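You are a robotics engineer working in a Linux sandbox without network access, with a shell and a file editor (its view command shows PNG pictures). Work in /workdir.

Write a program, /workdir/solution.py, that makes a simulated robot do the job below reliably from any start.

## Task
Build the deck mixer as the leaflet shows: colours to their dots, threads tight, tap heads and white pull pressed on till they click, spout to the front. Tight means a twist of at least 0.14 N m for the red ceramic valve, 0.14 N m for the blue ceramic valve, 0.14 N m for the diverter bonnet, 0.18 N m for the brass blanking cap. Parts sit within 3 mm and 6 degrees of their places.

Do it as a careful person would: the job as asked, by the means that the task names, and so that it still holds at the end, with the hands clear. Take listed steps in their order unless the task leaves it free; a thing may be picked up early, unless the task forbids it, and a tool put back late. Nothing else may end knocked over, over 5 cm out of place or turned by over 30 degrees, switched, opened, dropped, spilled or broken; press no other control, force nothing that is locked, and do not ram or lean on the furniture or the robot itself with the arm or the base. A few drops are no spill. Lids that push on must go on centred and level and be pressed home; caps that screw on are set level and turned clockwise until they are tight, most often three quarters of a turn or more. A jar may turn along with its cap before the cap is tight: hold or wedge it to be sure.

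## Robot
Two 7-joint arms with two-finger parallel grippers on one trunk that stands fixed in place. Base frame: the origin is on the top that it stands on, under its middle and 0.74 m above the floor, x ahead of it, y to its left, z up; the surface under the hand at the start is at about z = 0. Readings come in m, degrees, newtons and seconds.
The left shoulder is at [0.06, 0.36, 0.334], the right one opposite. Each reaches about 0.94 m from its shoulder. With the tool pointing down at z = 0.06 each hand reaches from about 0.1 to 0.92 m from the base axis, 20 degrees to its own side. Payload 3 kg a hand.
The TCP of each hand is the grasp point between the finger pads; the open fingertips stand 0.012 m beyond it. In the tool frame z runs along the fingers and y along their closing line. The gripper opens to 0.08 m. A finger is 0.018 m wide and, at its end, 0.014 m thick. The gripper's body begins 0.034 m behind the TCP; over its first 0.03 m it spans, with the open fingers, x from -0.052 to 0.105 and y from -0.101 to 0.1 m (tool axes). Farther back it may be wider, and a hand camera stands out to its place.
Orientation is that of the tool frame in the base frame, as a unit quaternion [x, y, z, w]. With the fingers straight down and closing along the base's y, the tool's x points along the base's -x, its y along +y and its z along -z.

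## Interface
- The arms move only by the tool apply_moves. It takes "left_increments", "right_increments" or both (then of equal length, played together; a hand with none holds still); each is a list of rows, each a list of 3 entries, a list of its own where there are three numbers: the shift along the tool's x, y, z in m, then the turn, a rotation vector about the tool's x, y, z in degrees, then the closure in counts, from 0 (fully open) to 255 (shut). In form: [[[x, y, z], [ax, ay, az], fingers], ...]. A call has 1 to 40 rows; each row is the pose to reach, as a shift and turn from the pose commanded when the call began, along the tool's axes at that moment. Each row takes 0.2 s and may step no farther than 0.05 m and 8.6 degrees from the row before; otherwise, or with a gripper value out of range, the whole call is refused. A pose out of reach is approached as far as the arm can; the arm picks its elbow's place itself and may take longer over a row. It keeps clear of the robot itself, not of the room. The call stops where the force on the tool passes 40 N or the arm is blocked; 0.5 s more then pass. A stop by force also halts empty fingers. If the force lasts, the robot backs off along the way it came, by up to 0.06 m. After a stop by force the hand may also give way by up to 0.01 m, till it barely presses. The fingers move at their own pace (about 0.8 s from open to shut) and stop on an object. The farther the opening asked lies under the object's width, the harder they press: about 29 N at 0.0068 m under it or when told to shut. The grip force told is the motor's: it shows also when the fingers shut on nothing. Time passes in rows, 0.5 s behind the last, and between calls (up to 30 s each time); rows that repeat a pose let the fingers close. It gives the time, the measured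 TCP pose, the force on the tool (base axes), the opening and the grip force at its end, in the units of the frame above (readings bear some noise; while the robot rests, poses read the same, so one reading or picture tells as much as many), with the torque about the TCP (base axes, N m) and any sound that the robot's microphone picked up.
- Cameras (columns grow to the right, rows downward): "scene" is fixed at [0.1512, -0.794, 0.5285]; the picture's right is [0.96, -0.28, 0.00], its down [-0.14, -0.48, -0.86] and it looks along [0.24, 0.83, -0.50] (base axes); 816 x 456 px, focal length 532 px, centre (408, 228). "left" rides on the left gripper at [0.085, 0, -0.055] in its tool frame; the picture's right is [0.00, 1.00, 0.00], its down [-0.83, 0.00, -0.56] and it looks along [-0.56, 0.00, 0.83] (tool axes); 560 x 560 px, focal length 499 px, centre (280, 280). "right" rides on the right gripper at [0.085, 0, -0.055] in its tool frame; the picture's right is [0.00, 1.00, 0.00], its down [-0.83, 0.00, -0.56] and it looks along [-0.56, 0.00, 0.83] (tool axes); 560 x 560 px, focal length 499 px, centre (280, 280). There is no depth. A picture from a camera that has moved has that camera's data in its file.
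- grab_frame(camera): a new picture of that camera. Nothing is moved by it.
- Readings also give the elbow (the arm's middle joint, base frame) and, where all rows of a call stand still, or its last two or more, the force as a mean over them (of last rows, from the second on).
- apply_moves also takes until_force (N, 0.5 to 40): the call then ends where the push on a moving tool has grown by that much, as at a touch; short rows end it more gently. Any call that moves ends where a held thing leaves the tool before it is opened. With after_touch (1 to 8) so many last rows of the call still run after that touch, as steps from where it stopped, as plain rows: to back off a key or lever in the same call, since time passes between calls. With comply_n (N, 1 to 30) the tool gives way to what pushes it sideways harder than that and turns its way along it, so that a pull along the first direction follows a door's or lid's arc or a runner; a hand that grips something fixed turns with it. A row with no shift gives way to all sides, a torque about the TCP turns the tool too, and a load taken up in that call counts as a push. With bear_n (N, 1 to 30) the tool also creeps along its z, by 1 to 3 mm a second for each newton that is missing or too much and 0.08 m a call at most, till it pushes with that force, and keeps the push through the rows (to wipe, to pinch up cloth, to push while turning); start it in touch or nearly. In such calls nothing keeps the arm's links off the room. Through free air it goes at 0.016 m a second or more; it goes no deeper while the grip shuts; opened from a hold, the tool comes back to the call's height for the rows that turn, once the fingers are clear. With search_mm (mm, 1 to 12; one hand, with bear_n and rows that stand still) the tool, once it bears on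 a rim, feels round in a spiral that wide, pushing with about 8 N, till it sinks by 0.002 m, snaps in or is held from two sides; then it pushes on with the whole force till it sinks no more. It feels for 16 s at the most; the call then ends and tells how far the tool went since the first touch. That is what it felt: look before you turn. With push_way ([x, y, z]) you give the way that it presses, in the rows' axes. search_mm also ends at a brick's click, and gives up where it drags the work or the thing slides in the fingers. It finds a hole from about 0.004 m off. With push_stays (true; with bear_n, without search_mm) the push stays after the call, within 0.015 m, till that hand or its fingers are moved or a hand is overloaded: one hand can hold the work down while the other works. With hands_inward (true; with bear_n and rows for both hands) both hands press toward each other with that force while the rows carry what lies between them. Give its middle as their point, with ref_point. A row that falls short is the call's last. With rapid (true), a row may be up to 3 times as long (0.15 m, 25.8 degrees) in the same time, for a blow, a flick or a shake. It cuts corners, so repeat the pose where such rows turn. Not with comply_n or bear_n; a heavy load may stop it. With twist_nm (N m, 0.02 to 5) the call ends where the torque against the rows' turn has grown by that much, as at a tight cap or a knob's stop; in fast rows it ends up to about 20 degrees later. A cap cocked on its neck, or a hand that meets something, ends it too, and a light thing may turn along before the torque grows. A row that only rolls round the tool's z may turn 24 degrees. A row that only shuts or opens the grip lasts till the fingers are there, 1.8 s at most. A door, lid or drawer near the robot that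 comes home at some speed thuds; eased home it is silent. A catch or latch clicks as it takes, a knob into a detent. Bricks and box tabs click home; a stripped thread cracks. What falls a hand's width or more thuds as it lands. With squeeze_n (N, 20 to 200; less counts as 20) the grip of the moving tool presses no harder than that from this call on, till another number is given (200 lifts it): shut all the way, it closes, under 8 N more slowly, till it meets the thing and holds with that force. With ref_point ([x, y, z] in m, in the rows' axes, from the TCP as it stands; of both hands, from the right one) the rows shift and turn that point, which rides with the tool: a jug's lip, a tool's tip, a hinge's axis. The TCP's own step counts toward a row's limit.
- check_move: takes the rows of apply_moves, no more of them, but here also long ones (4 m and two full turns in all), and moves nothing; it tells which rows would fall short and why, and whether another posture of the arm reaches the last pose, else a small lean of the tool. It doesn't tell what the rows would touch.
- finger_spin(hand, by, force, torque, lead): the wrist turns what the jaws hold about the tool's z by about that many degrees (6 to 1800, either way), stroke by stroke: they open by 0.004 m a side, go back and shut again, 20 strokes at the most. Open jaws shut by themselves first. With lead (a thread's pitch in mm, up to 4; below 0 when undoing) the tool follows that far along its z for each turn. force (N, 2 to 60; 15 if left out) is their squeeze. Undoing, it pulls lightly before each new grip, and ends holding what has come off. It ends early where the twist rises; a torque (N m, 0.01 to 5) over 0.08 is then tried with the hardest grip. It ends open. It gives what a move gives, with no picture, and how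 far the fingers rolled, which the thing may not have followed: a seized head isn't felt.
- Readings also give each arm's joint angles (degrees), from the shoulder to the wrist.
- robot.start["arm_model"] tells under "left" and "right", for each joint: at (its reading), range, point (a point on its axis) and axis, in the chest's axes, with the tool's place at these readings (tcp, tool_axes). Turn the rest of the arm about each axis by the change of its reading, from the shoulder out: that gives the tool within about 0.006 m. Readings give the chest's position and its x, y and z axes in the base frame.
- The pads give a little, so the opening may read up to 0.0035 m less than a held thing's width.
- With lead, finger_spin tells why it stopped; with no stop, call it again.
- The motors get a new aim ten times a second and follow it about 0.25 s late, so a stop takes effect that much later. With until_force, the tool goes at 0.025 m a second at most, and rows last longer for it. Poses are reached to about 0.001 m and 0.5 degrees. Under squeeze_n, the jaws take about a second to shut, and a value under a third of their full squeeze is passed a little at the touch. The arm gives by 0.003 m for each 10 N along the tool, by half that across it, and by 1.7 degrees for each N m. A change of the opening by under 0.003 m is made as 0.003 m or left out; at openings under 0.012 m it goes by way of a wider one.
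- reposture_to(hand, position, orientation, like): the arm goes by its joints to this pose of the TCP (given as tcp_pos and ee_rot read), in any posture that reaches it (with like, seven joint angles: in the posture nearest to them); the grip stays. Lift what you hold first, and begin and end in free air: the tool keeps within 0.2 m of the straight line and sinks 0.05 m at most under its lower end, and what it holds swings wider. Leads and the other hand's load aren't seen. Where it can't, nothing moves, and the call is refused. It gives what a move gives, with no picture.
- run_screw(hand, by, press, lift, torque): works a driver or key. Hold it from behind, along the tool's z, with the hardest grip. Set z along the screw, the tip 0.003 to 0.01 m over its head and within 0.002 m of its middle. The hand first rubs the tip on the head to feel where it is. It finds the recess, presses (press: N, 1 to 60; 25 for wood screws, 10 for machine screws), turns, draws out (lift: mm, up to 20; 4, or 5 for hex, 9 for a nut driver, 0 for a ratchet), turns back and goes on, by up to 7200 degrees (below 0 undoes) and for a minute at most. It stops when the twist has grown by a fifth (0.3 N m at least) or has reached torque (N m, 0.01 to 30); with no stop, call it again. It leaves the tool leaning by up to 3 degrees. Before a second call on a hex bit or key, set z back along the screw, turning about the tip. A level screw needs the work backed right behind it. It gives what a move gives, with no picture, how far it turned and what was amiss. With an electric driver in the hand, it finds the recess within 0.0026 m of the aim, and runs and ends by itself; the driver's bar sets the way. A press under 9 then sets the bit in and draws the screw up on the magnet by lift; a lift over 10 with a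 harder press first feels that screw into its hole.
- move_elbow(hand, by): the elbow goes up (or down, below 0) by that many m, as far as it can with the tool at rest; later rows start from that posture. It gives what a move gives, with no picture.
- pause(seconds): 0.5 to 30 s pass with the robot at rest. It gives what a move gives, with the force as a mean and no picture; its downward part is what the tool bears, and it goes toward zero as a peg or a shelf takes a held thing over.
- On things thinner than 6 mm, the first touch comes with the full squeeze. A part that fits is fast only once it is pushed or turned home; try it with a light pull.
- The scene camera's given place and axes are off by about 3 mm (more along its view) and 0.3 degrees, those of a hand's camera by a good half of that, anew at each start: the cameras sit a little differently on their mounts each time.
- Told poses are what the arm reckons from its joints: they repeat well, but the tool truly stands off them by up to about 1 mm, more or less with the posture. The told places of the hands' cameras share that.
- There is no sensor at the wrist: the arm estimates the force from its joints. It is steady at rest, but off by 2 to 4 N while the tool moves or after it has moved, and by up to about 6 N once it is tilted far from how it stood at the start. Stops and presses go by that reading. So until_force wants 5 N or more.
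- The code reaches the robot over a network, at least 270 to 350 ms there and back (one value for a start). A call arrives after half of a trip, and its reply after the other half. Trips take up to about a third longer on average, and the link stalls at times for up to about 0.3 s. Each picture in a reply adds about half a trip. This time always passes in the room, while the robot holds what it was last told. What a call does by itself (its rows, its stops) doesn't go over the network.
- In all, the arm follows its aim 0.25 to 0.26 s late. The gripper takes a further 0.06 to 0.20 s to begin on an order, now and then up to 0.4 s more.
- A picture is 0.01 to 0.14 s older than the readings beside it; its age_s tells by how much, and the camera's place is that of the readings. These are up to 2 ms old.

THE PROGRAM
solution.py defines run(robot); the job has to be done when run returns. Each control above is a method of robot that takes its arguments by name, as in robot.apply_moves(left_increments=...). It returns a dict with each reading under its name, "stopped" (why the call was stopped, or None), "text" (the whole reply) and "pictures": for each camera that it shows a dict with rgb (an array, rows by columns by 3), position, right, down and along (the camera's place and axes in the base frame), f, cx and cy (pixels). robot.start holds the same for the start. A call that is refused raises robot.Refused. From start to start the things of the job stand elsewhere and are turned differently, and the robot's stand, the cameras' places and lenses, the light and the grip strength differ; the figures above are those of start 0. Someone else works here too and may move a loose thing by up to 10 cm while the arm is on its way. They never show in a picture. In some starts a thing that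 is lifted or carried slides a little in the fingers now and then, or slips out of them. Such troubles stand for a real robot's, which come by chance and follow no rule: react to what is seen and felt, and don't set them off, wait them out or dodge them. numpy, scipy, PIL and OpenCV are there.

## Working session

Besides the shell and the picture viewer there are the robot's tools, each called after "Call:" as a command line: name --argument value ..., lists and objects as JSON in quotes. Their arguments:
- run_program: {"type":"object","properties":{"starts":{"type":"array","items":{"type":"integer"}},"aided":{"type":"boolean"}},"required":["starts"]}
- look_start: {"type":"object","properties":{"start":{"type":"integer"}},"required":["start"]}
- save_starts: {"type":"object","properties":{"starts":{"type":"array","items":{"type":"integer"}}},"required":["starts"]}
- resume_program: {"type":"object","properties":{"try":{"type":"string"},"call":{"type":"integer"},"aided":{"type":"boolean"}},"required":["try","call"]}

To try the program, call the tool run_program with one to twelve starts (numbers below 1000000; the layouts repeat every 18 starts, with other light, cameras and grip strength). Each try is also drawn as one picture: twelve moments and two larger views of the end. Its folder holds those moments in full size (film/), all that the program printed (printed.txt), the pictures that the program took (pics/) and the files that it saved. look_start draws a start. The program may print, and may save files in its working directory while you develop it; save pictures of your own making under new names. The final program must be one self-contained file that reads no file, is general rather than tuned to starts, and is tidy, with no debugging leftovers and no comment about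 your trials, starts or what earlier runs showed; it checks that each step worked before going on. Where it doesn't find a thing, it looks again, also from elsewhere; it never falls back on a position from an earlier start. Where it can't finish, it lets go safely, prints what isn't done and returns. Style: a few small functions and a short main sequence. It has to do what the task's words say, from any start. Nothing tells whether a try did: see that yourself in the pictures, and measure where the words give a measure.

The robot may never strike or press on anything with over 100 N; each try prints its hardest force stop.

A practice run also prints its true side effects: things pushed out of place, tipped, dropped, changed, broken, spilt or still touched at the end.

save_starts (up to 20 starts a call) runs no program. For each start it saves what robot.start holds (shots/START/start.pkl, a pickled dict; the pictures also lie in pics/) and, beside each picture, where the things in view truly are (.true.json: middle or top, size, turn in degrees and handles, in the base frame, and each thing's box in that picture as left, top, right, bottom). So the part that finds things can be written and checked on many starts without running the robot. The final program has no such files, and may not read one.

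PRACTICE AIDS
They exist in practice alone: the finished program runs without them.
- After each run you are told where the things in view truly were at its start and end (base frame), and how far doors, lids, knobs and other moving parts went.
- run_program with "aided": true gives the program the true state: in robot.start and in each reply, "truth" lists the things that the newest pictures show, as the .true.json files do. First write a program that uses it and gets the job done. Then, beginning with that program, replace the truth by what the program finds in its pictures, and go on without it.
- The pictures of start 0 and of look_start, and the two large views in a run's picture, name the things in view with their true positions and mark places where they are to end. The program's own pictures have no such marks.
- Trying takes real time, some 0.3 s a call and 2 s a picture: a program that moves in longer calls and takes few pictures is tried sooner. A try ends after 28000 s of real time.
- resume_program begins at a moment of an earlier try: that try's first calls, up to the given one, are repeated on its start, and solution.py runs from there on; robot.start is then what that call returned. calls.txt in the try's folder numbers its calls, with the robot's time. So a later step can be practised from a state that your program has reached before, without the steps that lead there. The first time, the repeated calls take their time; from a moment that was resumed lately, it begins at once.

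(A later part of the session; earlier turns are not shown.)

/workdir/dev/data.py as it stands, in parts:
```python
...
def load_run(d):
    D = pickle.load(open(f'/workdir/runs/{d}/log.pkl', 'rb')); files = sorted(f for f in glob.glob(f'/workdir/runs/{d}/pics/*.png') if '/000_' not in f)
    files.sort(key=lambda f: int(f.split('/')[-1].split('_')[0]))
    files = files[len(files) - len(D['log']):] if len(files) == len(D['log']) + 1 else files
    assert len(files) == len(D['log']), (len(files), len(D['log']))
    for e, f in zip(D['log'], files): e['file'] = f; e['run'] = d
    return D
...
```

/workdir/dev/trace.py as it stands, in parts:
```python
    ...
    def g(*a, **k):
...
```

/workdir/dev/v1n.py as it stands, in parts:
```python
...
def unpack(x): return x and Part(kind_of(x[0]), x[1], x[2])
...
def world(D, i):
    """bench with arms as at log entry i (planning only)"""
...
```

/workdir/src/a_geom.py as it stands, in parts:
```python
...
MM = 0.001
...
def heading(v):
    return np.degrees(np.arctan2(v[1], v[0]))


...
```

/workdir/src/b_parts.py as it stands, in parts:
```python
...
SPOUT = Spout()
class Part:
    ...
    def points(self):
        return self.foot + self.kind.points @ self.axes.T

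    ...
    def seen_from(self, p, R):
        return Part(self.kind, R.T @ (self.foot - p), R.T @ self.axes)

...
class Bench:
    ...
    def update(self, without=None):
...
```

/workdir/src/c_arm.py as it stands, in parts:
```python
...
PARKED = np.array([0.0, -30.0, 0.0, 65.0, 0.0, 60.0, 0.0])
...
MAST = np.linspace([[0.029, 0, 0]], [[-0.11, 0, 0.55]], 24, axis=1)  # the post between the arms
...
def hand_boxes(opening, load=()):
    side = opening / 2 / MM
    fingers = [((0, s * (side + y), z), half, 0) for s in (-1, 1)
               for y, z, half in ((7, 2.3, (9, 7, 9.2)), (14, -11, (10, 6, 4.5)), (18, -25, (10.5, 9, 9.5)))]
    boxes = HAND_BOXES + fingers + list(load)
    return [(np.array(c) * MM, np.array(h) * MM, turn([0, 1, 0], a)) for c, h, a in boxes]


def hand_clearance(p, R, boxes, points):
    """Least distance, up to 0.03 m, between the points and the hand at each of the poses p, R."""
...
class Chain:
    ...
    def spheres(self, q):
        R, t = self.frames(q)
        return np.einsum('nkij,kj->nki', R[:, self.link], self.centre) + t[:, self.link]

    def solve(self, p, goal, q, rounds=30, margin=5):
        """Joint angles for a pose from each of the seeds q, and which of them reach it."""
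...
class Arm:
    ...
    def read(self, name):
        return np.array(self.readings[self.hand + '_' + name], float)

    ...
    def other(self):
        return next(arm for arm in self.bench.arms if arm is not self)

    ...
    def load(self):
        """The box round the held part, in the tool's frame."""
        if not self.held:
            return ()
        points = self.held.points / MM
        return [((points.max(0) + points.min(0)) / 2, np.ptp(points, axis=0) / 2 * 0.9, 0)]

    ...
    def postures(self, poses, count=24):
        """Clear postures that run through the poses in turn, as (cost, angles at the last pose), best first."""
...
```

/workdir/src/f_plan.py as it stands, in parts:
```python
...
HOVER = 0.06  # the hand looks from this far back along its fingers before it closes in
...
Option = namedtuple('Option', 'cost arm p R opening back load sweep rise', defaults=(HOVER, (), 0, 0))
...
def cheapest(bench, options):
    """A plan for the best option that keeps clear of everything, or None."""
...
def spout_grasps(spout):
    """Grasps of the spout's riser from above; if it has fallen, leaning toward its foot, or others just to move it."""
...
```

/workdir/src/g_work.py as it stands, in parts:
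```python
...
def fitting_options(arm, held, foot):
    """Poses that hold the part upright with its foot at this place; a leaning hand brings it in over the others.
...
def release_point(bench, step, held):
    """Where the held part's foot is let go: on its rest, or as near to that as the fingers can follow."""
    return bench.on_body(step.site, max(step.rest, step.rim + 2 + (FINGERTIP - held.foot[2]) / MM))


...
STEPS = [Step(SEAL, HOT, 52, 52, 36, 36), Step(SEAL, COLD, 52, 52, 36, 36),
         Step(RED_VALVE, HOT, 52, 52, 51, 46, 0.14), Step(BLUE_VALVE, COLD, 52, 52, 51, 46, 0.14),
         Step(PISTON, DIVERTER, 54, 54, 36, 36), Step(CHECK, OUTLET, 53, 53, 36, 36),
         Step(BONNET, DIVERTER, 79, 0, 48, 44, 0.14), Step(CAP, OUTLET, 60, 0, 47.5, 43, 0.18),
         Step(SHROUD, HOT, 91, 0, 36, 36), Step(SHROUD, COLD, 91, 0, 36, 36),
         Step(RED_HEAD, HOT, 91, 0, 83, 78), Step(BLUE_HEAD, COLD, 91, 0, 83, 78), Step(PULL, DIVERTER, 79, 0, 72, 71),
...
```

View /workdir/runs/041_start219/film.png

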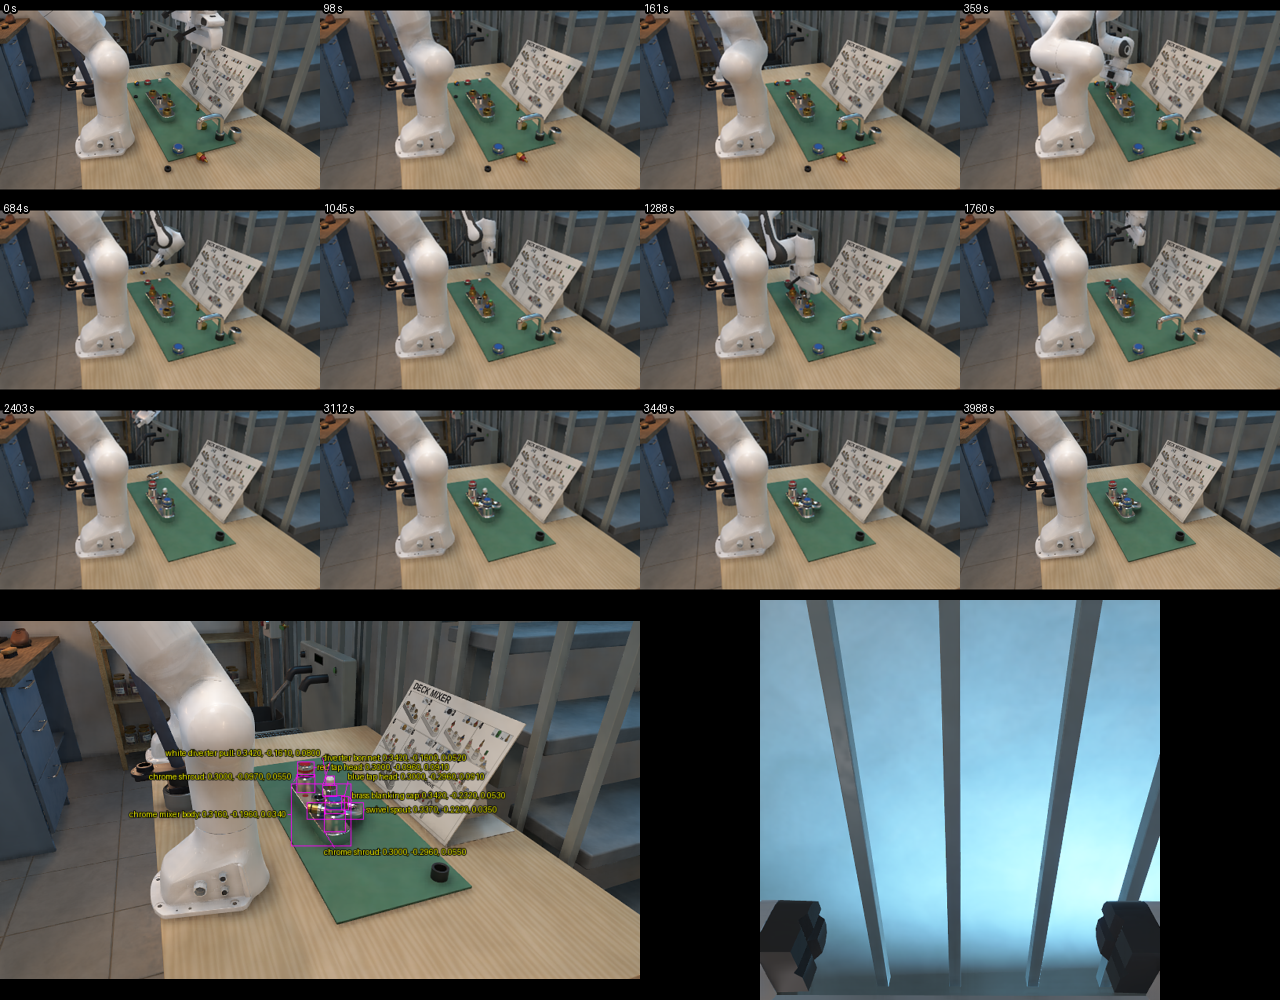

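```bash
cd /workdir; ls runs/041_start219/pics | sed -n '1,8p;290,304p' | tr '\n' ' '; echo; cat runs/041_start219/pics/$(ls runs/041_start219/pics | grep json | sed -n 149p); echo; sed -n '1200,1245p;1325,1380p' runs/041_start219/calls.txt | tr '\n' ';'; echo; grep grab_frame runs/041_start225/calls.txt | awk '{printf "%s:%s ", NR-1, $2}' | tail -c 1300; cat dev/data.py | head -40; cat dev/vis.py | head -30
```

```text
000_left.json 000_left.png 000_right.json 000_right.png 000_scene.json 000_scene.png 012_left.json 012_left.png 1534_right.png 1536_right.json 1536_right.png 1547_left.json 1547_left.png 1549_left.json 1549_left.png 1552_left.json 1552_left.png 1559_left.json 1559_left.png 155_left.json 155_left.png 1561_left.json 1561_left.png 
{"position": [0.3833, -0.2475, 0.2484], "right": [0.0004, -1.0, 0.0032], "down": [-0.8291, 0.0015, 0.5591], "along": [-0.5591, -0.0029, -0.8291], "f": 498.7, "cx": 280.0, "cy": 280.0, "age_s": 0.122}
1200 2284.1 s apply_moves;1201 2286.0 s apply_moves;1202 2286.4 s grab_frame;1203 2288.5 s apply_moves;1204 2289.2 s check_move;1205 2290.6 s apply_moves;1206 2292.6 s apply_moves;1207 2294.3 s apply_moves;1208 2296.7 s apply_moves;1209 2298.7 s apply_moves;1210 2300.9 s apply_moves;1211 2302.0 s apply_moves;1212 2304.5 s reposture_to;1213 2307.0 s reposture_to;1214 2307.4 s check_move;1215 2309.1 s apply_moves;1216 2309.5 s grab_frame;1217 2311.6 s apply_moves;1218 2311.9 s grab_frame;1219 2314.0 s apply_moves;1220 2319.7 s apply_moves;1221 2321.1 s apply_moves;1222 2325.5 s apply_moves;1223 2326.5 s apply_moves;1224 2329.1 s reposture_to;1225 2331.7 s reposture_to;1226 2332.0 s check_move;1227 2333.7 s apply_moves;1228 2335.8 s apply_moves;1229 2339.0 s apply_moves;1230 2340.6 s apply_moves;1231 2342.9 s apply_moves;1232 2344.0 s apply_moves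;1233 2345.0 s apply_moves;1234 2347.2 s reposture_to;1235 2349.4 s reposture_to;1236 2352.3 s reposture_to;1237 2354.4 s reposture_to;1238 2358.0 s reposture_to;1239 2359.2 s reposture_to;1240 2359.5 s check_move;1241 2361.2 s apply_moves;1242 2361.7 s grab_frame;1243 2363.7 s apply_moves;1244 2364.1 s grab_frame;1245 2366.1 s apply_moves;1325 2518.9 s apply_moves;1326 2520.8 s apply_moves;1327 2522.9 s apply_moves;1328 2524.1 s reposture_to;1329 2525.8 s reposture_to;1330 2528.4 s reposture_to;1331 2530.3 s reposture_to;1332 2533.0 s reposture_to;1333 2535.6 s reposture_to;1334 2535.9 s check_move;1335 2538.3 s apply_moves;1336 2538.7 s grab_frame;1337 2539.4 s check_move;1338 2545.0 s apply_moves;1339 2547.2 s apply_moves;1340 2548.9 s apply_moves;1341 2551.1 s apply_moves;1342 2553.2 s apply_moves;1343 2554.3 s apply_moves;1344 2559.9 s apply_moves;1345 2561.2 s reposture_to;1346 2564.3 s reposture_to;1347 2564.7 s check_move;1348 2566.4 s apply_moves;1349 2566.8 s grab_frame;1350 2568.8 s apply_moves;1351 2569.2 s grab_frame;1352 2571.3 s apply_moves;1353 2573.2 s apply_moves;1354 2573.5 s grab_frame;1355 2575.7 s apply_moves;1356 2583.3 s apply_moves;1357 2586.0 s apply_moves;1358 2588.5 s apply_moves;1359 2593.9 s apply_moves;1360 2595.5 s apply_moves;1361 2597.8 s apply_moves;1362 2598.2 s grab_frame;1363 2600.2 s apply_moves;1364 2600.5 s grab_frame;1365 2602.6 s apply_moves;1366 2604.5 s apply_moves;1367 2604.8 s grab_frame;1368 2606.9 s apply_moves;1369 2612.1 s apply_moves;1370 2613.7 s apply_moves;1371 2615.3 s apply_moves;1372 2616.4 s apply_moves;1373 2617.5 s apply_moves;1374 2618.9 s reposture_to;1375 2619.2 s check_move;1376 2620.9 s apply_moves;1377 2621.3 s grab_frame;1378 2623.3 s apply_moves;1379 2623.7 s grab_frame;1380 2625.7 s apply_moves;
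4 183:2393.1 184:2396.0 185:2398.8 186:2401.6 187:2404.5 188:2407.2 189:2410.1 190:2423.2 191:2426.0 192:2428.8 193:2431.6 194:2434.3 195:2437.2 196:2440.0 197:2442.8 198:2478.9 199:2481.2 200:2485.4 201:2522.2 202:2525.3 203:2529.6 204:2545.9 205:2548.8 206:2551.6 207:2554.4 208:2557.2 209:2560.0 210:2562.7 211:2565.4 212:2579.0 213:2581.7 214:2584.5 215:2587.3 216:2590.0 217:2592.7 218:2595.6 219:2598.3 220:2634.1 221:2636.5 222:2640.7 223:2653.9 224:2684.0 225:2687.4 226:2691.8 227:2706.5 228:2709.3 229:2712.1 230:2714.9 231:2717.8 232:2720.7 233:2723.5 234:2726.4 235:2739.9 236:2742.8 237:2745.7 238:2748.5 239:2751.1 240:2754.1 241:2756.8 242:2759.7 243:2797.2 244:2799.6 245:2804.0 246:2817.2 247:2872.8 248:2875.2 249:2879.5 250:2892.5 251:2941.7 252:2952.2 253:2964.1 254:2964.7 255:2977.3 256:2984.4 257:3000.3 258:3011.7 259:3022.2 260:3030.8 261:3031.4 262:3044.0 263:3050.2 264:3066.4 265:3083.7 266:3086.2 267:3090.7 268:3113.4 269:3160.9 270:3163.3 271:3167.6 272:3183.8 273:3186.7 274:3189.4 275:3192.1 276:3194.7 277:3197.5 278:3200.3 279:3203.1 280:3216.5 281:3219.3 282:3222.1 283:3224.9 284:3227.5 285:3230.3 286:3233.1 287:3235.8 288:3261.2 289:3263.5 290:3267.9 291:3291.4 292:3293.8 293:3298.1 294:3333.0 295:3352.0 296:3354.3 297:3358.6 298:3376.3 299:3378.6 300:3383.0 import pickle, glob, cv2, numpy as np, json
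def load_run(d):
    D = pickle.load(open(f'/workdir/runs/{d}/log.pkl', 'rb')); files = sorted(f for f in glob.glob(f'/workdir/runs/{d}/pics/*.png') if '/000_' not in f)
    files.sort(key=lambda f: int(f.split('/')[-1].split('_')[0]))
    files = files[len(files) - len(D['log']):] if len(files) == len(D['log']) + 1 else files
    assert len(files) == len(D['log']), (len(files), len(D['log']))
    for e, f in zip(D['log'], files): e['file'] = f; e['run'] = d
    return D
def pic(e):
    return dict(e['P'], rgb=cv2.imread(e['file'])[..., ::-1].copy())
STARTS = (108, 109, 110, 111, 112, 113, 115, 117, 119, 121, 123, 125)
RUNS = ['025_start%d' % s for s in STARTS]
import numpy as np, cv2, pickle, json
def proj(P, X):
    d = np.asarray(X, float) - P['position']
    z = d @ P['along']
    return np.stack([P['cx'] + P['f'] * (d @ P['right']) / z, P['cy'] + P['f'] * (d @ P['down']) / z], -1)
def load(png):
    P = {k: np.array(v) if isinstance(v, list) else v for k, v in json.load(open(png[:-4] + '.json')).items()}
    P['rgb'] = cv2.imread(png)[..., ::-1].copy(); return P
def rect(P, O, U, V, ur, vr, res=0.0005, grid=0.01):
    """picture rectified on the plane O + u U + v V (v upward)"""
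    u = np.arange(ur[0], ur[1], res); v = np.arange(vr[1], vr[0], -res)
    X = O + u[None, :, None] * np.array(U) + v[:, None, None] * np.array(V)
    m = proj(P, X).astype(np.float32) - 0.5
    im = cv2.remap(P['rgb'], m[..., 0], m[..., 1], cv2.INTER_CUBIC)
    ov = im.copy()
    if grid:
        for g in np.arange(np.ceil(ur[0] / grid), ur[1] / grid):
            x = int(round((g * grid - ur[0]) / res)); cv2.line(ov, (x, 0), (x, len(v)), (255, 0, 255) if g % 5 == 0 else (255, 255, 0), 1)
        for g in np.arange(np.ceil(vr[0] / grid), vr[1] / grid):
            y = int(round((vr[1] - g * grid) / res)); cv2.line(ov, (0, y), (len(u), y), (255, 0, 255) if g % 5 == 0 else (255, 255, 0), 1)
        im = cv2.addWeighted(im, 0.7, ov, 0.3, 0)
        for g in np.arange(np.ceil(ur[0] / grid / 5), ur[1] / grid / 5):
            cv2.putText(im, '%g' % (g * 5 * grid * 1000), (int((g * 5 * grid - ur[0]) / res), 12), 0, 0.4, (255, 255, 0))
        for g in np.arange(np.ceil(vr[0] / grid / 5), vr[1] / grid / 5):
            cv2.putText(im, '%g' % (g * 5 * grid * 1000), (0, int((vr[1] - g * 5 * grid) / res)), 0, 0.4, (255, 255, 0))
    return im
def save(ims, out, cols=3):
    h = max(i.shape[0] for i in ims); w = max(i.shape[1] for i in ims)
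    W = np.zeros((h * ((len(ims) + cols - 1) // cols), w * cols, 3), np.uint8)
    for k, i in enumerate(ims): W[(k // cols) * h:(k // cols) * h + i.shape[0], (k % cols) * w:(k % cols) * w + i.shape[1]] = i
```

```bash
cd /workdir; cat > dev/sheet2.py <<'EOF'
import sys, glob, cv2, json, numpy as np
run, out, cols, ims = sys.argv[1], sys.argv[2], int(sys.argv[3]), []
for n in sys.argv[4:]:
    f = [x for x in glob.glob(f'/workdir/runs/{run}/pics/*.png') if int(x.split('/')[-1].split('_')[0]) == int(n)][0]
    im = cv2.resize(cv2.imread(f), (400, 400), interpolation=cv2.INTER_AREA); j = json.load(open(f[:-3] + 'json'))
    yaw = np.degrees(np.arctan2(j['right'][0], -j['right'][1]))
    cv2.putText(im, '%s yaw %.0f %s' % (f.split('/')[-1][:-4], yaw, np.round(np.array(j['position']) * 1000).astype(int)), (4, 14), 0, 0.45, (0, 255, 255), 1, cv2.LINE_AA); ims.append(im)
ims += [ims[0] * 0] * (-len(ims) % cols)
cv2.imwrite(out, np.vstack([np.hstack(ims[i:i + cols]) for i in range(0, len(ims), cols)]))
EOF
ls runs/041_start219/pics | grep png | sed 's/_.*//' | sort -n | awk '$1>1190 && $1<1400' | tr '\n' ' '; echo; grep grab_frame runs/041_start225/calls.txt | awk '$2>3060{printf "%s:%s ", $1, $2}'
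```

```text
1196 1203 1211 1218 1225 1231 1232 1239 1245 1253 1263 1266 1269 1283 1285 1309 1311 1314 1321 1323 1325 1327 1329 1331 1333 1336 1343 1345 1347 1349 1351 1353 1355 1357 1362 1364 1367 1382 1384 1387 
1564:3066.4 1574:3083.7 1576:3086.2 1579:3090.7 1593:3113.4 1617:3160.9 1619:3163.3 1622:3167.6 1629:3183.8 1631:3186.7 1633:3189.4 1635:3192.1 1637:3194.7 1639:3197.5 1641:3200.3 1643:3203.1 1650:3216.5 1652:3219.3 1654:3222.1 1656:3224.9 1658:3227.5 1660:3230.3 1662:3233.1 1664:3235.8 1669:3261.2 1671:3263.5 1674:3267.9 1689:3291.4 1691:3293.8 1694:3298.1 1710:3333.0 1723:3352.0 1725:3354.3 1728:3358.6 1735:3376.3 1737:3378.6 1740:3383.0 
```

```bash
cd /workdir; python3 - <<'EOF'
s = open('dev/sheet2.py').read()
s = s.replace("    f = [x for x in glob.glob(f'/workdir/runs/{run}/pics/*.png') if int(x.split('/')[-1].split('_')[0]) == int(n)][0]\n",
 "    f = sorted((x for x in glob.glob(f'/workdir/runs/{run}/pics/*.png') if '/000_' not in x), key=lambda x: int(x.split('/')[-1].split('_')[0]))[int(n)]\n")
s = s.replace("(f.split('/')[-1][:-4], yaw", "('#' + n + ' ' + f.split('_')[-1][:-4], yaw")
open('dev/sheet2.py', 'w').write(s)
EOF
python3 dev/sheet2.py 041_start219 /tmp/s219.png 4 142 145 146 147 166 169 172 173 174 175 176 177 178 179 180 181; python3 dev/sheet2.py 041_start225 /tmp/s225.png 4 265 268 269 288 291 294 295 298
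```

```text
(no output)
```

View /tmp/s219.png

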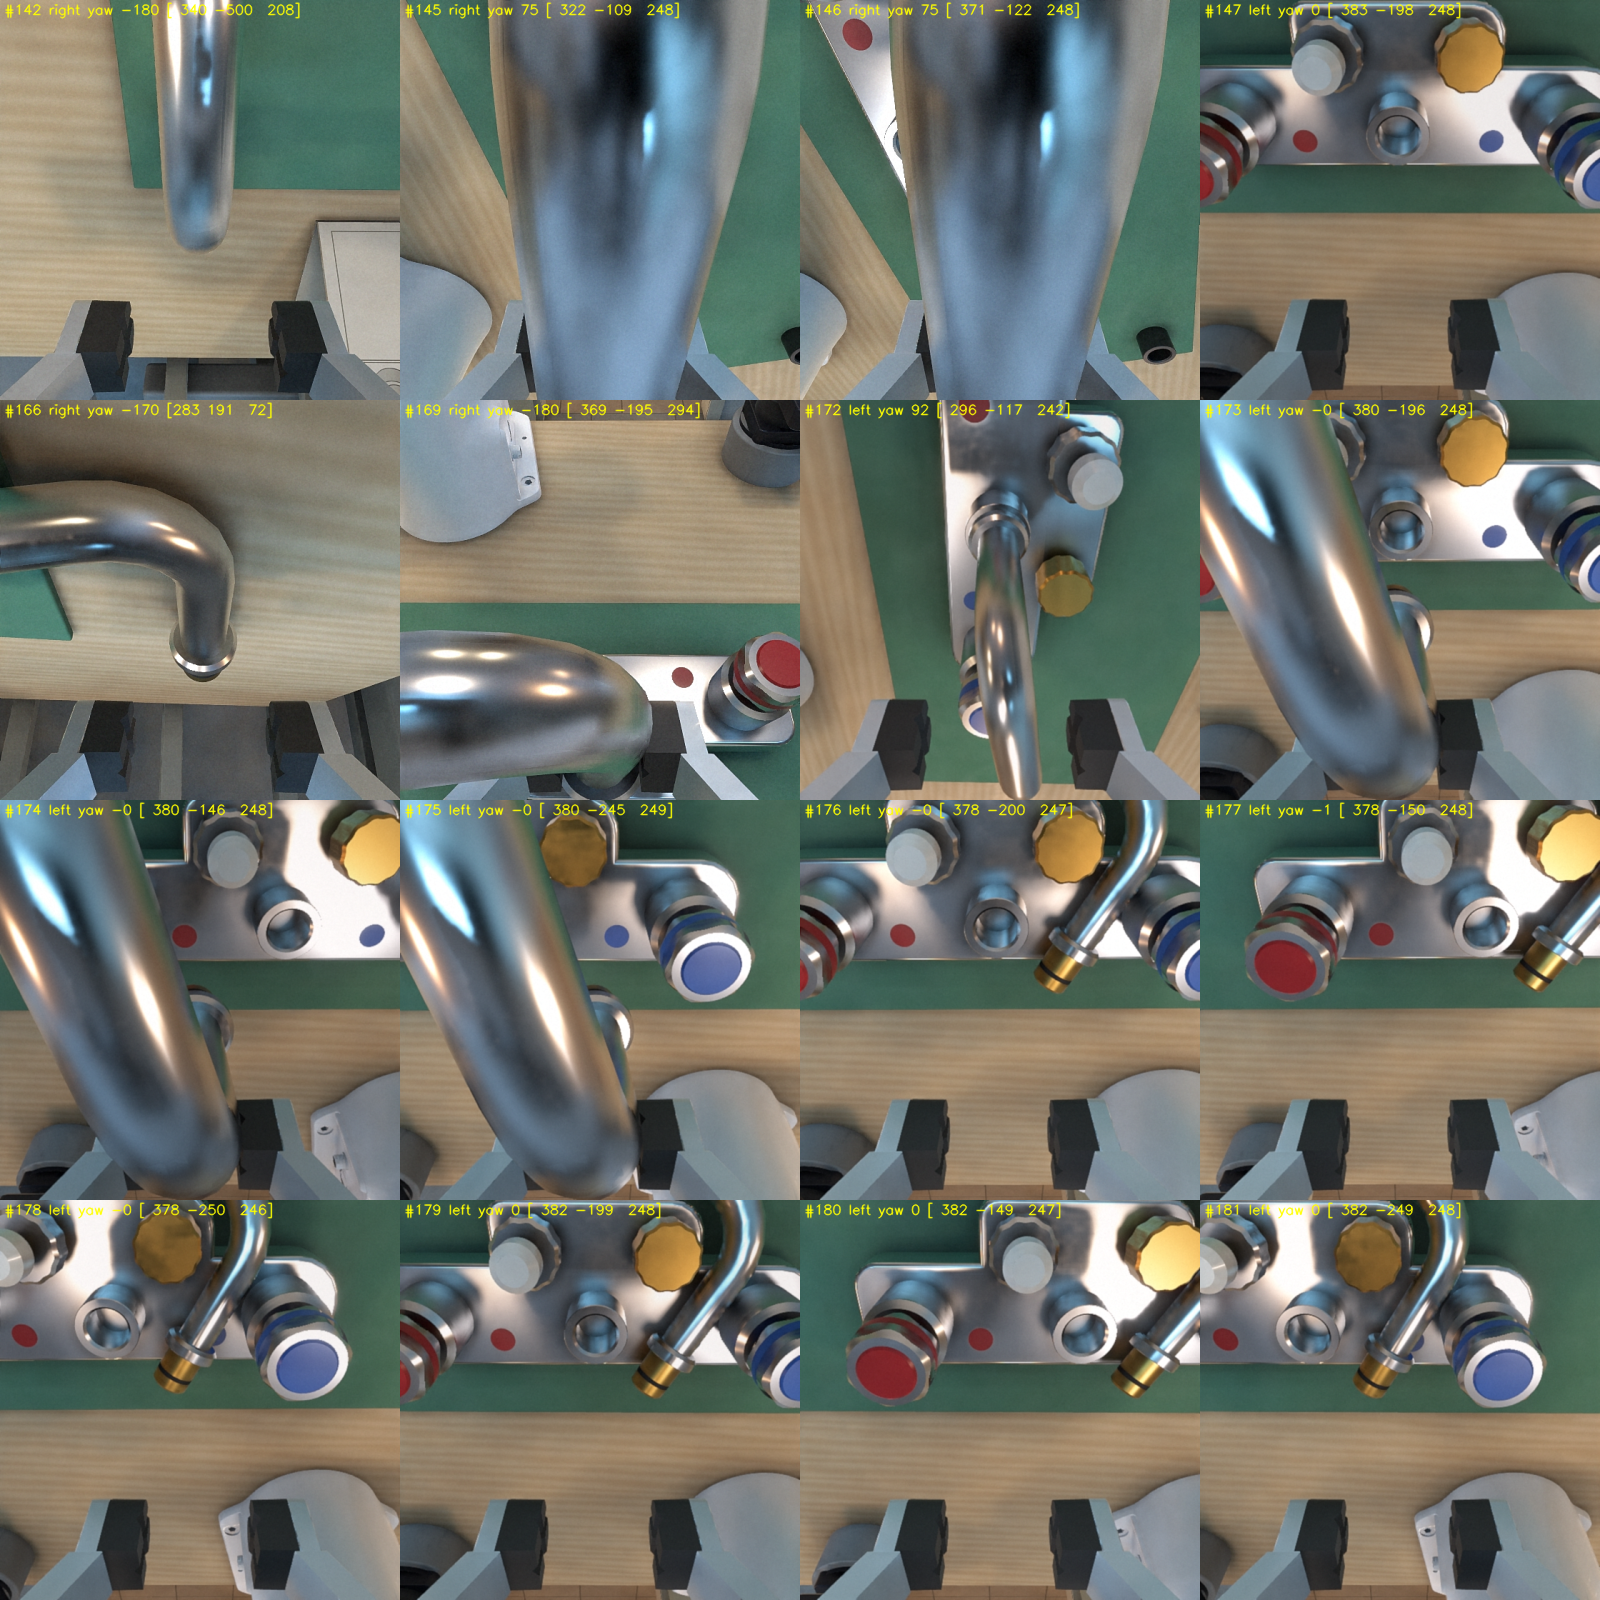

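View /tmp/s225.png

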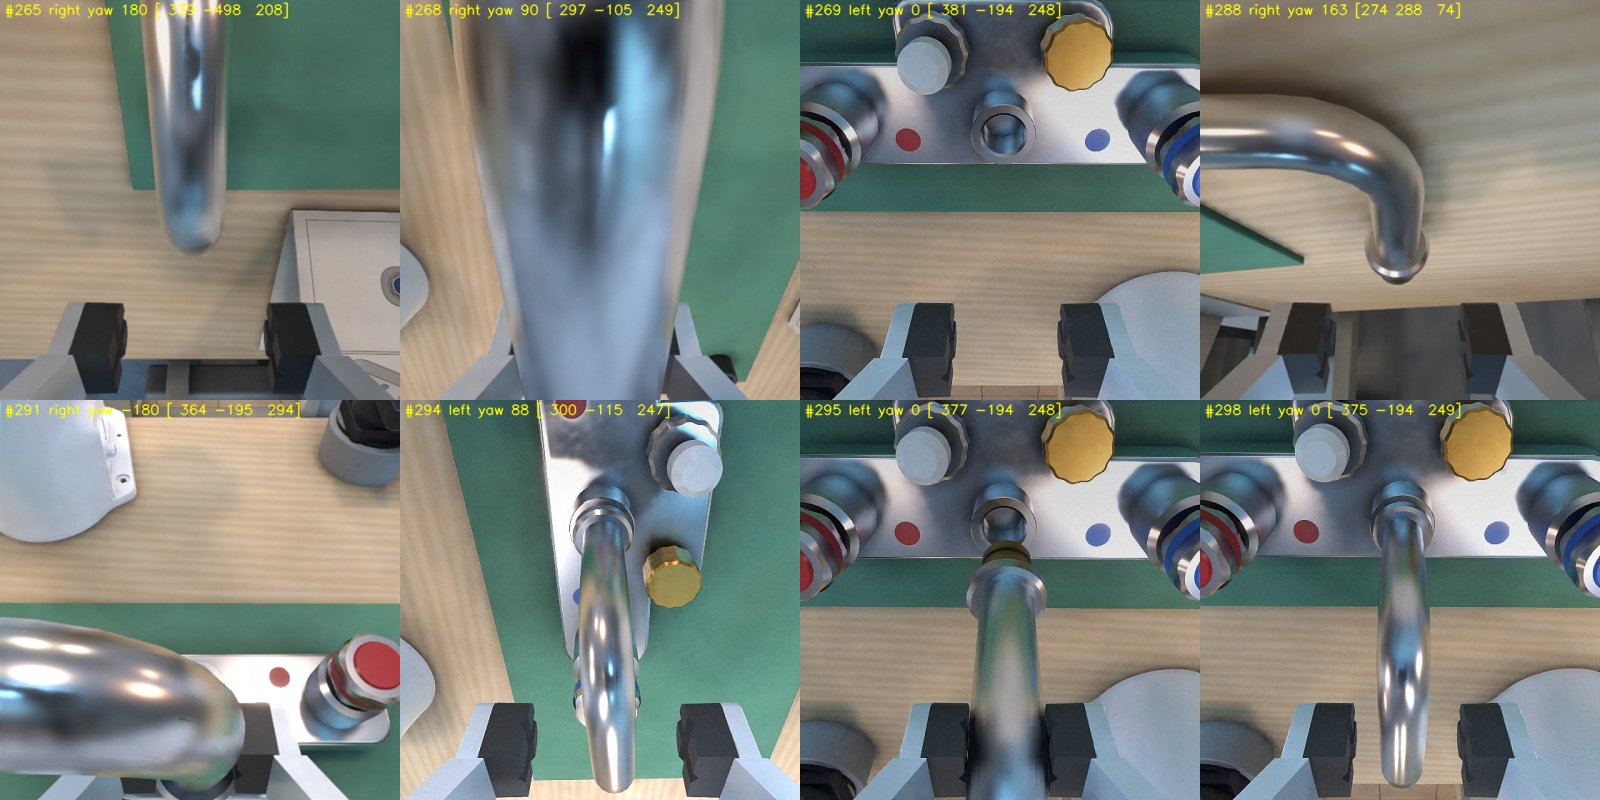

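```bash
cd /workdir; cat > dev/s11.py <<'EOF'
exec(open('/workdir/dev/v1n.py').read())
for r in sys.argv[1:]:
    D = load_run(r); log = D['log']
    i = next(i for i, e in enumerate(log) if len(e['fitted']) == 13 and e['tag'].endswith('take')) - 1
    b, _ = world(D, i); b.fitted = [unpack(x) for x in log[i + 1]['fitted']]; spout = [p for p in b.loose if p.kind is SPOUT][0]; out = []
    for arm in b.arms:
        for (c, p, R, opening), name in zip(spout_grasps(spout), (180, 0)):
            b.update(without=spout); g = cheapest(b, [Option(0, arm, p, R, opening)])
            held = spout.seen_from(p, R); o = min(fitting_options(arm, held, release_point(b, STEPS[13], held)), key=first)
            f = cheapest(b, [o])
            out.append('%s%-3d %4s+%-4s' % (arm.hand[0], name, g and round(g.cost), f and round(f.cost)))
    print(r, 'L%-2d' % (int(r[-3:]) % 18), (b.body[0][:2] / MM).round(), ' | '.join(out), flush=True)
EOF
export OMP_NUM_THREADS=1 OPENBLAS_NUM_THREADS=1; (python3 dev/s11.py $(ls runs | grep -E '^039_') > /tmp/a.txt 2>&1 &  python3 dev/s11.py $(ls runs | grep -E '^036_') > /tmp/b.txt 2>&1; wait); cat /tmp/a.txt /tmp/b.txt
```

```text
039_start189 L9  [ 298. -195.] l180 None+17   | l0   None+6    | r180   72+369  | r0     21+345 
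039_start190 L10 [300. -94.] l180 None+14   | l0   None+5    | r180   45+50   | r0     37+45  
039_start191 L11 [ 300. -146.] l180 None+13   | l0   None+5    | r180   57+94   | r0     30+84  
039_start193 L13 [ 299. -193.] l180 None+17   | l0   None+6    | r180   72+262  | r0     22+245 
039_start194 L14 [301. 105.] l180   22+50   | l0     18+50   | r180   29+13   | r0     17+5   
039_start195 L15 [ 286. -103.] l180 None+11   | l0   None+5    | r180   56+62   | r0     46+57  
039_start202 L4  [250. -44.] l180   24+26   | l0     20+24   | r180  342+32   | r0    103+26  
039_start203 L5  [300.   5.] l180   23+28   | l0     19+22   | r180   41+17   | r0     30+6   
039_start204 L6  [250.  56.] l180   22+49   | l0     19+48   | r180   80+19   | r0     71+6   
039_start210 L12 [250. -45.] l180   24+26   | l0     20+24   | r180  360+35   | r0    104+24  
039_start214 L16 [ 300. -195.] l180 None+17   | l0   None+6    | r180   72+275  | r0     21+259 
039_start215 L17 [ 289. -104.] l180 None+11   | l0   None+6    | r180   51+61   | r0     39+57  
036_start180 L0  [297. -37.] l180   27+21   | l0     21+10   | r180   50+28   | r0     42+25  
036_start181 L1  [308. -82.] l180 None+16   | l0   None+5    | r180   39+41   | r0     32+36  
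036_start182 L2  [297. -90.] l180 None+14   | l0   None+5    | r180   43+50   | r0     35+45  
036_start183 L3  [ 298. -194.] l180 None+17   | l0   None+6    | r180   73+320  | r0     22+290 
036_start184 L4  [251. -45.] l180   24+26   | l0     20+24   | r180  252+34   | r0    102+24  
036_start185 L5  [300.   7.] l180   23+28   | l0     19+22   | r180   41+18   | r0     31+6   
036_start186 L6  [249.  55.] l180   22+48   | l0     19+47   | r180   83+18   | r0     71+6   
036_start187 L7  [299. -45.] l180   27+21   | l0     21+9    | r180   45+31   | r0     37+24  
036_start188 L8  [299. -94.] l180 None+14   | l0   None+5    | r180   46+50   | r0     38+45  
036_start192 L12 [248. -45.] l180   24+26   | l0     20+24   | r180  365+35   | r0    104+24  
036_start196 L16 [ 299. -194.] l180 None+17   | l0   None+5    | r180   72+270  | r0     21+249 
036_start197 L17 [ 289. -106.] l180 None+11   | l0   None+5    | r180   50+62   | r0     40+57  
```

```bash
cd /workdir; cat > dev/s12.py <<'EOF'
exec(open('/workdir/dev/v1n.py').read())
def parts_of_gap(self, q):
    chain, n = self.chain, self.chain.links; balls = chain.spheres(q)
    moving, near, far = (chain.link >= 2) & (np.arange(len(chain.link)) < n), chain.link <= 1, chain.link >= 4
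    d, idx = self.bench.tree.query(balls[0, moving]); k = (d - chain.radius[moving]).argmin()
    out = {'room': ((d - chain.radius[moving]).min(), np.flatnonzero(moving)[k], (self.bench.points[idx[k]] / MM).round())}
    for name, ours, centres, radii in (('self', far, balls[:, near], chain.radius[near]), ('fore', np.arange(len(chain.link)) >= n, balls[:, chain.link == 3], chain.radius[chain.link == 3]), ('other', chain.link >= 1, self.other.chain.spheres(PARKED), chain.radius), ('mast', chain.link >= 2, MAST, 0.008)):
        g = (np.linalg.norm(balls[:, ours, None] - centres[:, None], axis=-1) - chain.radius[ours, None] - radii - 0.006)[0]
        i, j = np.unravel_index(g.argmin(), g.shape); out[name] = (g.min(), np.flatnonzero(ours)[i], j)
    return {k: (round(v[0] / MM, 1),) + tuple(v[1:]) for k, v in out.items() if v[0] < 0.05}
r = sys.argv[1]
D = load_run(r); log = D['log']
i = next(i for i, e in enumerate(log) if len(e['fitted']) == 13 and e['tag'].endswith('take')) - 1
b, _ = world(D, i); b.fitted = [unpack(x) for x in log[i + 1]['fitted']]; spout = [p for p in b.loose if p.kind is SPOUT][0]; arm = b.arms[1]
b.update(without=spout); print(arm.chain.low, arm.chain.high)
for (c, p, R, opening), name in zip(spout_grasps(spout), (180, 0)):
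    held = spout.seen_from(p, R)
    for o in fitting_options(arm, held, release_point(b, STEPS[13], held)):
        poses = [(o.p - o.R[:, 2] * HOVER * k, o.R) for k in (0, 1)]; ps = arm.postures(poses); f = cheapest(b, [o._replace(cost=0)])
        if ps: q0 = arm.chain.solve(o.p, o.R, ps[0][1])[0]
        print(name, 'yaw %4.0f' % heading(-o.R[:, 0]), 'plan', f and round(f.cost), 'hand %.1f' % (hand_clearance(o.p, o.R, hand_boxes(o.opening), b.points)[0] / MM), ps and (round(ps[0][0]), q0[0].round(), parts_of_gap(arm, q0), parts_of_gap(arm, ps[0][1][None])))
EOF
export OMP_NUM_THREADS=1 OPENBLAS_NUM_THREADS=1; python3 dev/s12.py 039_start189 | sed 's/np.float64//g; s/np.int64//g; s/array//g' | cut -c1-230
```

```text
[-164.  -99. -164.    6. -132.   -6. -209.] [164.  99. 164. 174. 132. 179. 119.]
180 yaw   -0 plan 112 hand 30.0 (112, ([-27., -56.,  81., 169.,  74.,  59., -13.]), {'mast': ((49.9), (12), (20))}, {})
180 yaw   15 plan 112 hand 30.0 (111, ([-25., -49.,  78., 169.,  70.,  52., -26.]), {}, {})
180 yaw   30 plan 113 hand 30.0 (112, ([-24., -48.,  78., 169.,  69.,  51., -40.]), {}, {})
180 yaw   45 plan 112 hand 30.0 (113, ([-24., -48.,  78., 169.,  69.,  51., -55.]), {}, {})
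180 yaw   60 plan 114 hand 30.0 (114, ([-24., -49.,  79., 169.,  70.,  52., -70.]), {}, {})
180 yaw   75 plan 116 hand 30.0 (116, ([-24., -52.,  80., 169.,  71.,  54., -86.]), {}, {})
180 yaw   90 plan 120 hand 30.0 (120, ([ -26.,  -59.,   82.,  169.,   76.,   61., -102.]), {'mast': ((42.3), (12), (20))}, {})
180 yaw  105 plan 123 hand 30.0 (123, ([ -26.,  -62.,   83.,  169.,   77.,   64., -118.]), {'mast': ((36.4), (12), (20))}, {})
180 yaw  120 plan 137 hand 30.0 (137, ([ -26.,  -65.,   83.,  169.,   78.,   66., -133.]), {'mast': ((30.0), (12), (19))}, {'mast': ((45.6), (12), (20))})
180 yaw  135 plan 171 hand 30.0 (171, ([ -26.,  -68.,   84.,  169.,   80.,   70., -149.]), {'mast': ((24.7), (12), (19))}, {'mast': ((40.3), (12), (20))})
180 yaw  150 plan 237 hand 30.0 (237, ([ -26.,  -72.,   85.,  169.,   82.,   73., -164.]), {'mast': ((19.2), (12), (18))}, {'mast': ((32.9), (12), (19))})
180 yaw  165 plan 285 hand 30.0 (285, ([ -27.,  -77.,   86.,  169.,   84.,   78., -180.]), {'self': ((49.8), (18), (2)), 'mast': ((15.3), (12), (17))}, {'mast': ((25.7), (12), (18))})
180 yaw  180 plan 364 hand 30.0 (364, ([ -27.,  -85.,   88.,  169.,   87.,   86., -196.]), {'self': ((49.6), (18), (2)), 'mast': ((13.6), (12), (15))}, {'mast': ((15.9), (12), (17))})
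180 yaw -165 plan None hand 30.0 []
180 yaw -150 plan None hand 30.0 []
180 yaw -135 plan None hand 30.0 []
180 yaw -120 plan None hand 30.0 (425, ([-28., -89.,  88., 169.,  88.,  89., 103.]), {'self': ((49.6), (18), (2)), 'mast': ((10.4), (12), (15))}, {'mast': ((12.5), (12), (17))})
180 yaw -105 plan 411 hand 30.0 (332, ([-28., -82.,  87., 169.,  86.,  83.,  88.]), {'self': ((49.7), (18), (2)), 'mast': ((8.8), (12), (16))}, {'mast': ((22.6), (12), (18))})
180 yaw  -90 plan 282 hand 30.0 (334, ([-28., -76.,  86., 169.,  83.,  77.,  74.]), {'self': ((49.8), (18), (2)), 'mast': ((12.1), (12), (17))}, {'mast': ((23.0), (12), (18))})
180 yaw  -75 plan 232 hand 30.0 (231, ([-28., -71.,  85., 169.,  81.,  72.,  59.]), {'mast': ((17.0), (12), (18))}, {'mast': ((30.2), (12), (19))})
180 yaw  -60 plan 153 hand 30.0 (153, ([-28., -67.,  84., 169.,  79.,  69.,  44.]), {'mast': ((23.5), (12), (19))}, {'mast': ((37.4), (12), (20))})
180 yaw  -45 plan 127 hand 30.0 (127, ([-28., -64.,  83., 169.,  78.,  66.,  30.]), {'mast': ((30.2), (12), (19))}, {'mast': ((43.3), (12), (20))})
180 yaw  -30 plan 117 hand 30.0 (116, ([-26., -55.,  81., 169.,  73.,  57.,  17.]), {}, {})
180 yaw  -15 plan 111 hand 30.0 (111, ([-26., -53.,  80., 169.,  72.,  56.,   3.]), {}, {})
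0 yaw  180 plan 127 hand 30.0 (127, ([ -27.,  -56.,   81.,  169.,   74.,   59., -193.]), {}, {})
0 yaw -165 plan None hand 30.0 []
0 yaw -150 plan None hand 30.0 []
0 yaw -135 plan None hand 30.0 []
0 yaw -120 plan 151 hand 30.0 (151, ([-26., -56.,  81., 169.,  74.,  58., 108.]), {}, {})
0 yaw -105 plan 118 hand 30.0 (118, ([-26., -57.,  81., 169.,  74.,  59.,  93.]), {'mast': ((48.0), (12), (20))}, {})
0 yaw  -90 plan 119 hand 30.0 (118, ([-24., -53.,  80., 169.,  72.,  55.,  79.]), {}, {})
0 yaw  -75 plan 119 hand 30.0 (119, ([-26., -61.,  83., 169.,  77.,  63.,  62.]), {'mast': ((37.1), (12), (20))}, {})
0 yaw  -60 plan 132 hand 30.0 (132, ([-26., -65.,  83., 169.,  78.,  67.,  47.]), {'mast': ((29.7), (12), (19))}, {'mast': ((45.4), (12), (20))})
0 yaw  -45 plan 167 hand 30.0 (166, ([-26., -68.,  84., 169.,  80.,  70.,  31.]), {'mast': ((24.5), (12), (19))}, {'mast': ((40.1), (12), (20))})
0 yaw  -30 plan 231 hand 30.0 (229, ([-26., -72.,  85., 169.,  82.,  74.,  16.]), {'mast': ((19.0), (12), (18))}, {'mast': ((32.7), (12), (19))})
0 yaw  -15 plan 285 hand 30.0 (286, ([-27., -78.,  86., 169.,  84.,  79.,  -0.]), {'self': ((49.8), (18), (2)), 'mast': ((15.0), (12), (17))}, {'mast': ((24.7), (12), (18))})
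0 yaw   -0 plan 343 hand 30.0 (343, ([-27., -86.,  88., 169.,  87.,  86., -16.]), {'self': ((49.6), (18), (2)), 'mast': ((13.3), (12), (15))}, {'mast': ((16.2), (12), (17))})
0 yaw   15 plan None hand 30.0 (366, ([-28., -90.,  89., 169.,  89.,  90., -31.]), {'self': ((49.6), (18), (2)), 'mast': ((13.7), (12), (14))}, {'mast': ((14.2), (12), (17))})
0 yaw   30 plan None hand 30.0 (396, ([-28., -92.,  89., 169.,  89.,  92., -46.]), {'self': ((49.6), (18), (2)), 'mast': ((12.6), (12), (14))}, {'mast': ((12.2), (12), (16))})
0 yaw   45 plan None hand 30.0 (414, ([-28., -91.,  89., 169.,  89.,  91., -62.]), {'self': ((49.6), (18), (2)), 'mast': ((11.5), (12), (14))}, {'mast': ((12.4), (12), (16))})
0 yaw   60 plan None hand 30.0 (420, ([-28., -89.,  88., 169.,  88.,  89., -77.]), {'self': ((49.6), (18), (2)), 'mast': ((10.3), (12), (15))}, {'mast': ((12.1), (12), (17))})
0 yaw   75 plan 402 hand 30.0 (406, ([-28., -82.,  87., 169.,  85.,  83., -92.]), {'self': ((49.7), (18), (2)), 'mast': ((8.9), (12), (16))}, {'mast': ((17.7), (12), (18))})
0 yaw   90 plan 324 hand 30.0 (329, ([ -28.,  -75.,   86.,  169.,   83.,   77., -106.]), {'self': ((49.8), (18), (2)), 'mast': ((12.3), (12), (17))}, {'mast': ((23.4), (12), (18))})
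0 yaw  105 plan 231 hand 30.0 (231, ([ -28.,  -71.,   85.,  169.,   81.,   72., -121.]), {'mast': ((17.3), (12), (18))}, {'mast': ((30.5), (12), (19))})
0 yaw  120 plan 155 hand 30.0 (155, ([ -28.,  -67.,   84.,  169.,   79.,   68., -136.]), {'mast': ((23.7), (12), (19))}, {'mast': ((37.7), (12), (20))})
0 yaw  135 plan 135 hand 30.0 (135, ([ -28.,  -64.,   83.,  169.,   78.,   65., -150.]), {'mast': ((30.5), (12), (19))}, {'mast': ((43.6), (12), (20))})
0 yaw  150 plan 126 hand 30.0 (126, ([ -28.,  -61.,   82.,  169.,   76.,   63., -165.]), {'mast': ((37.6), (12), (20))}, {})
0 yaw  165 plan 123 hand 30.0 (123, ([ -26.,  -53.,   80.,  169.,   72.,   56., -177.]), {}, {})
```

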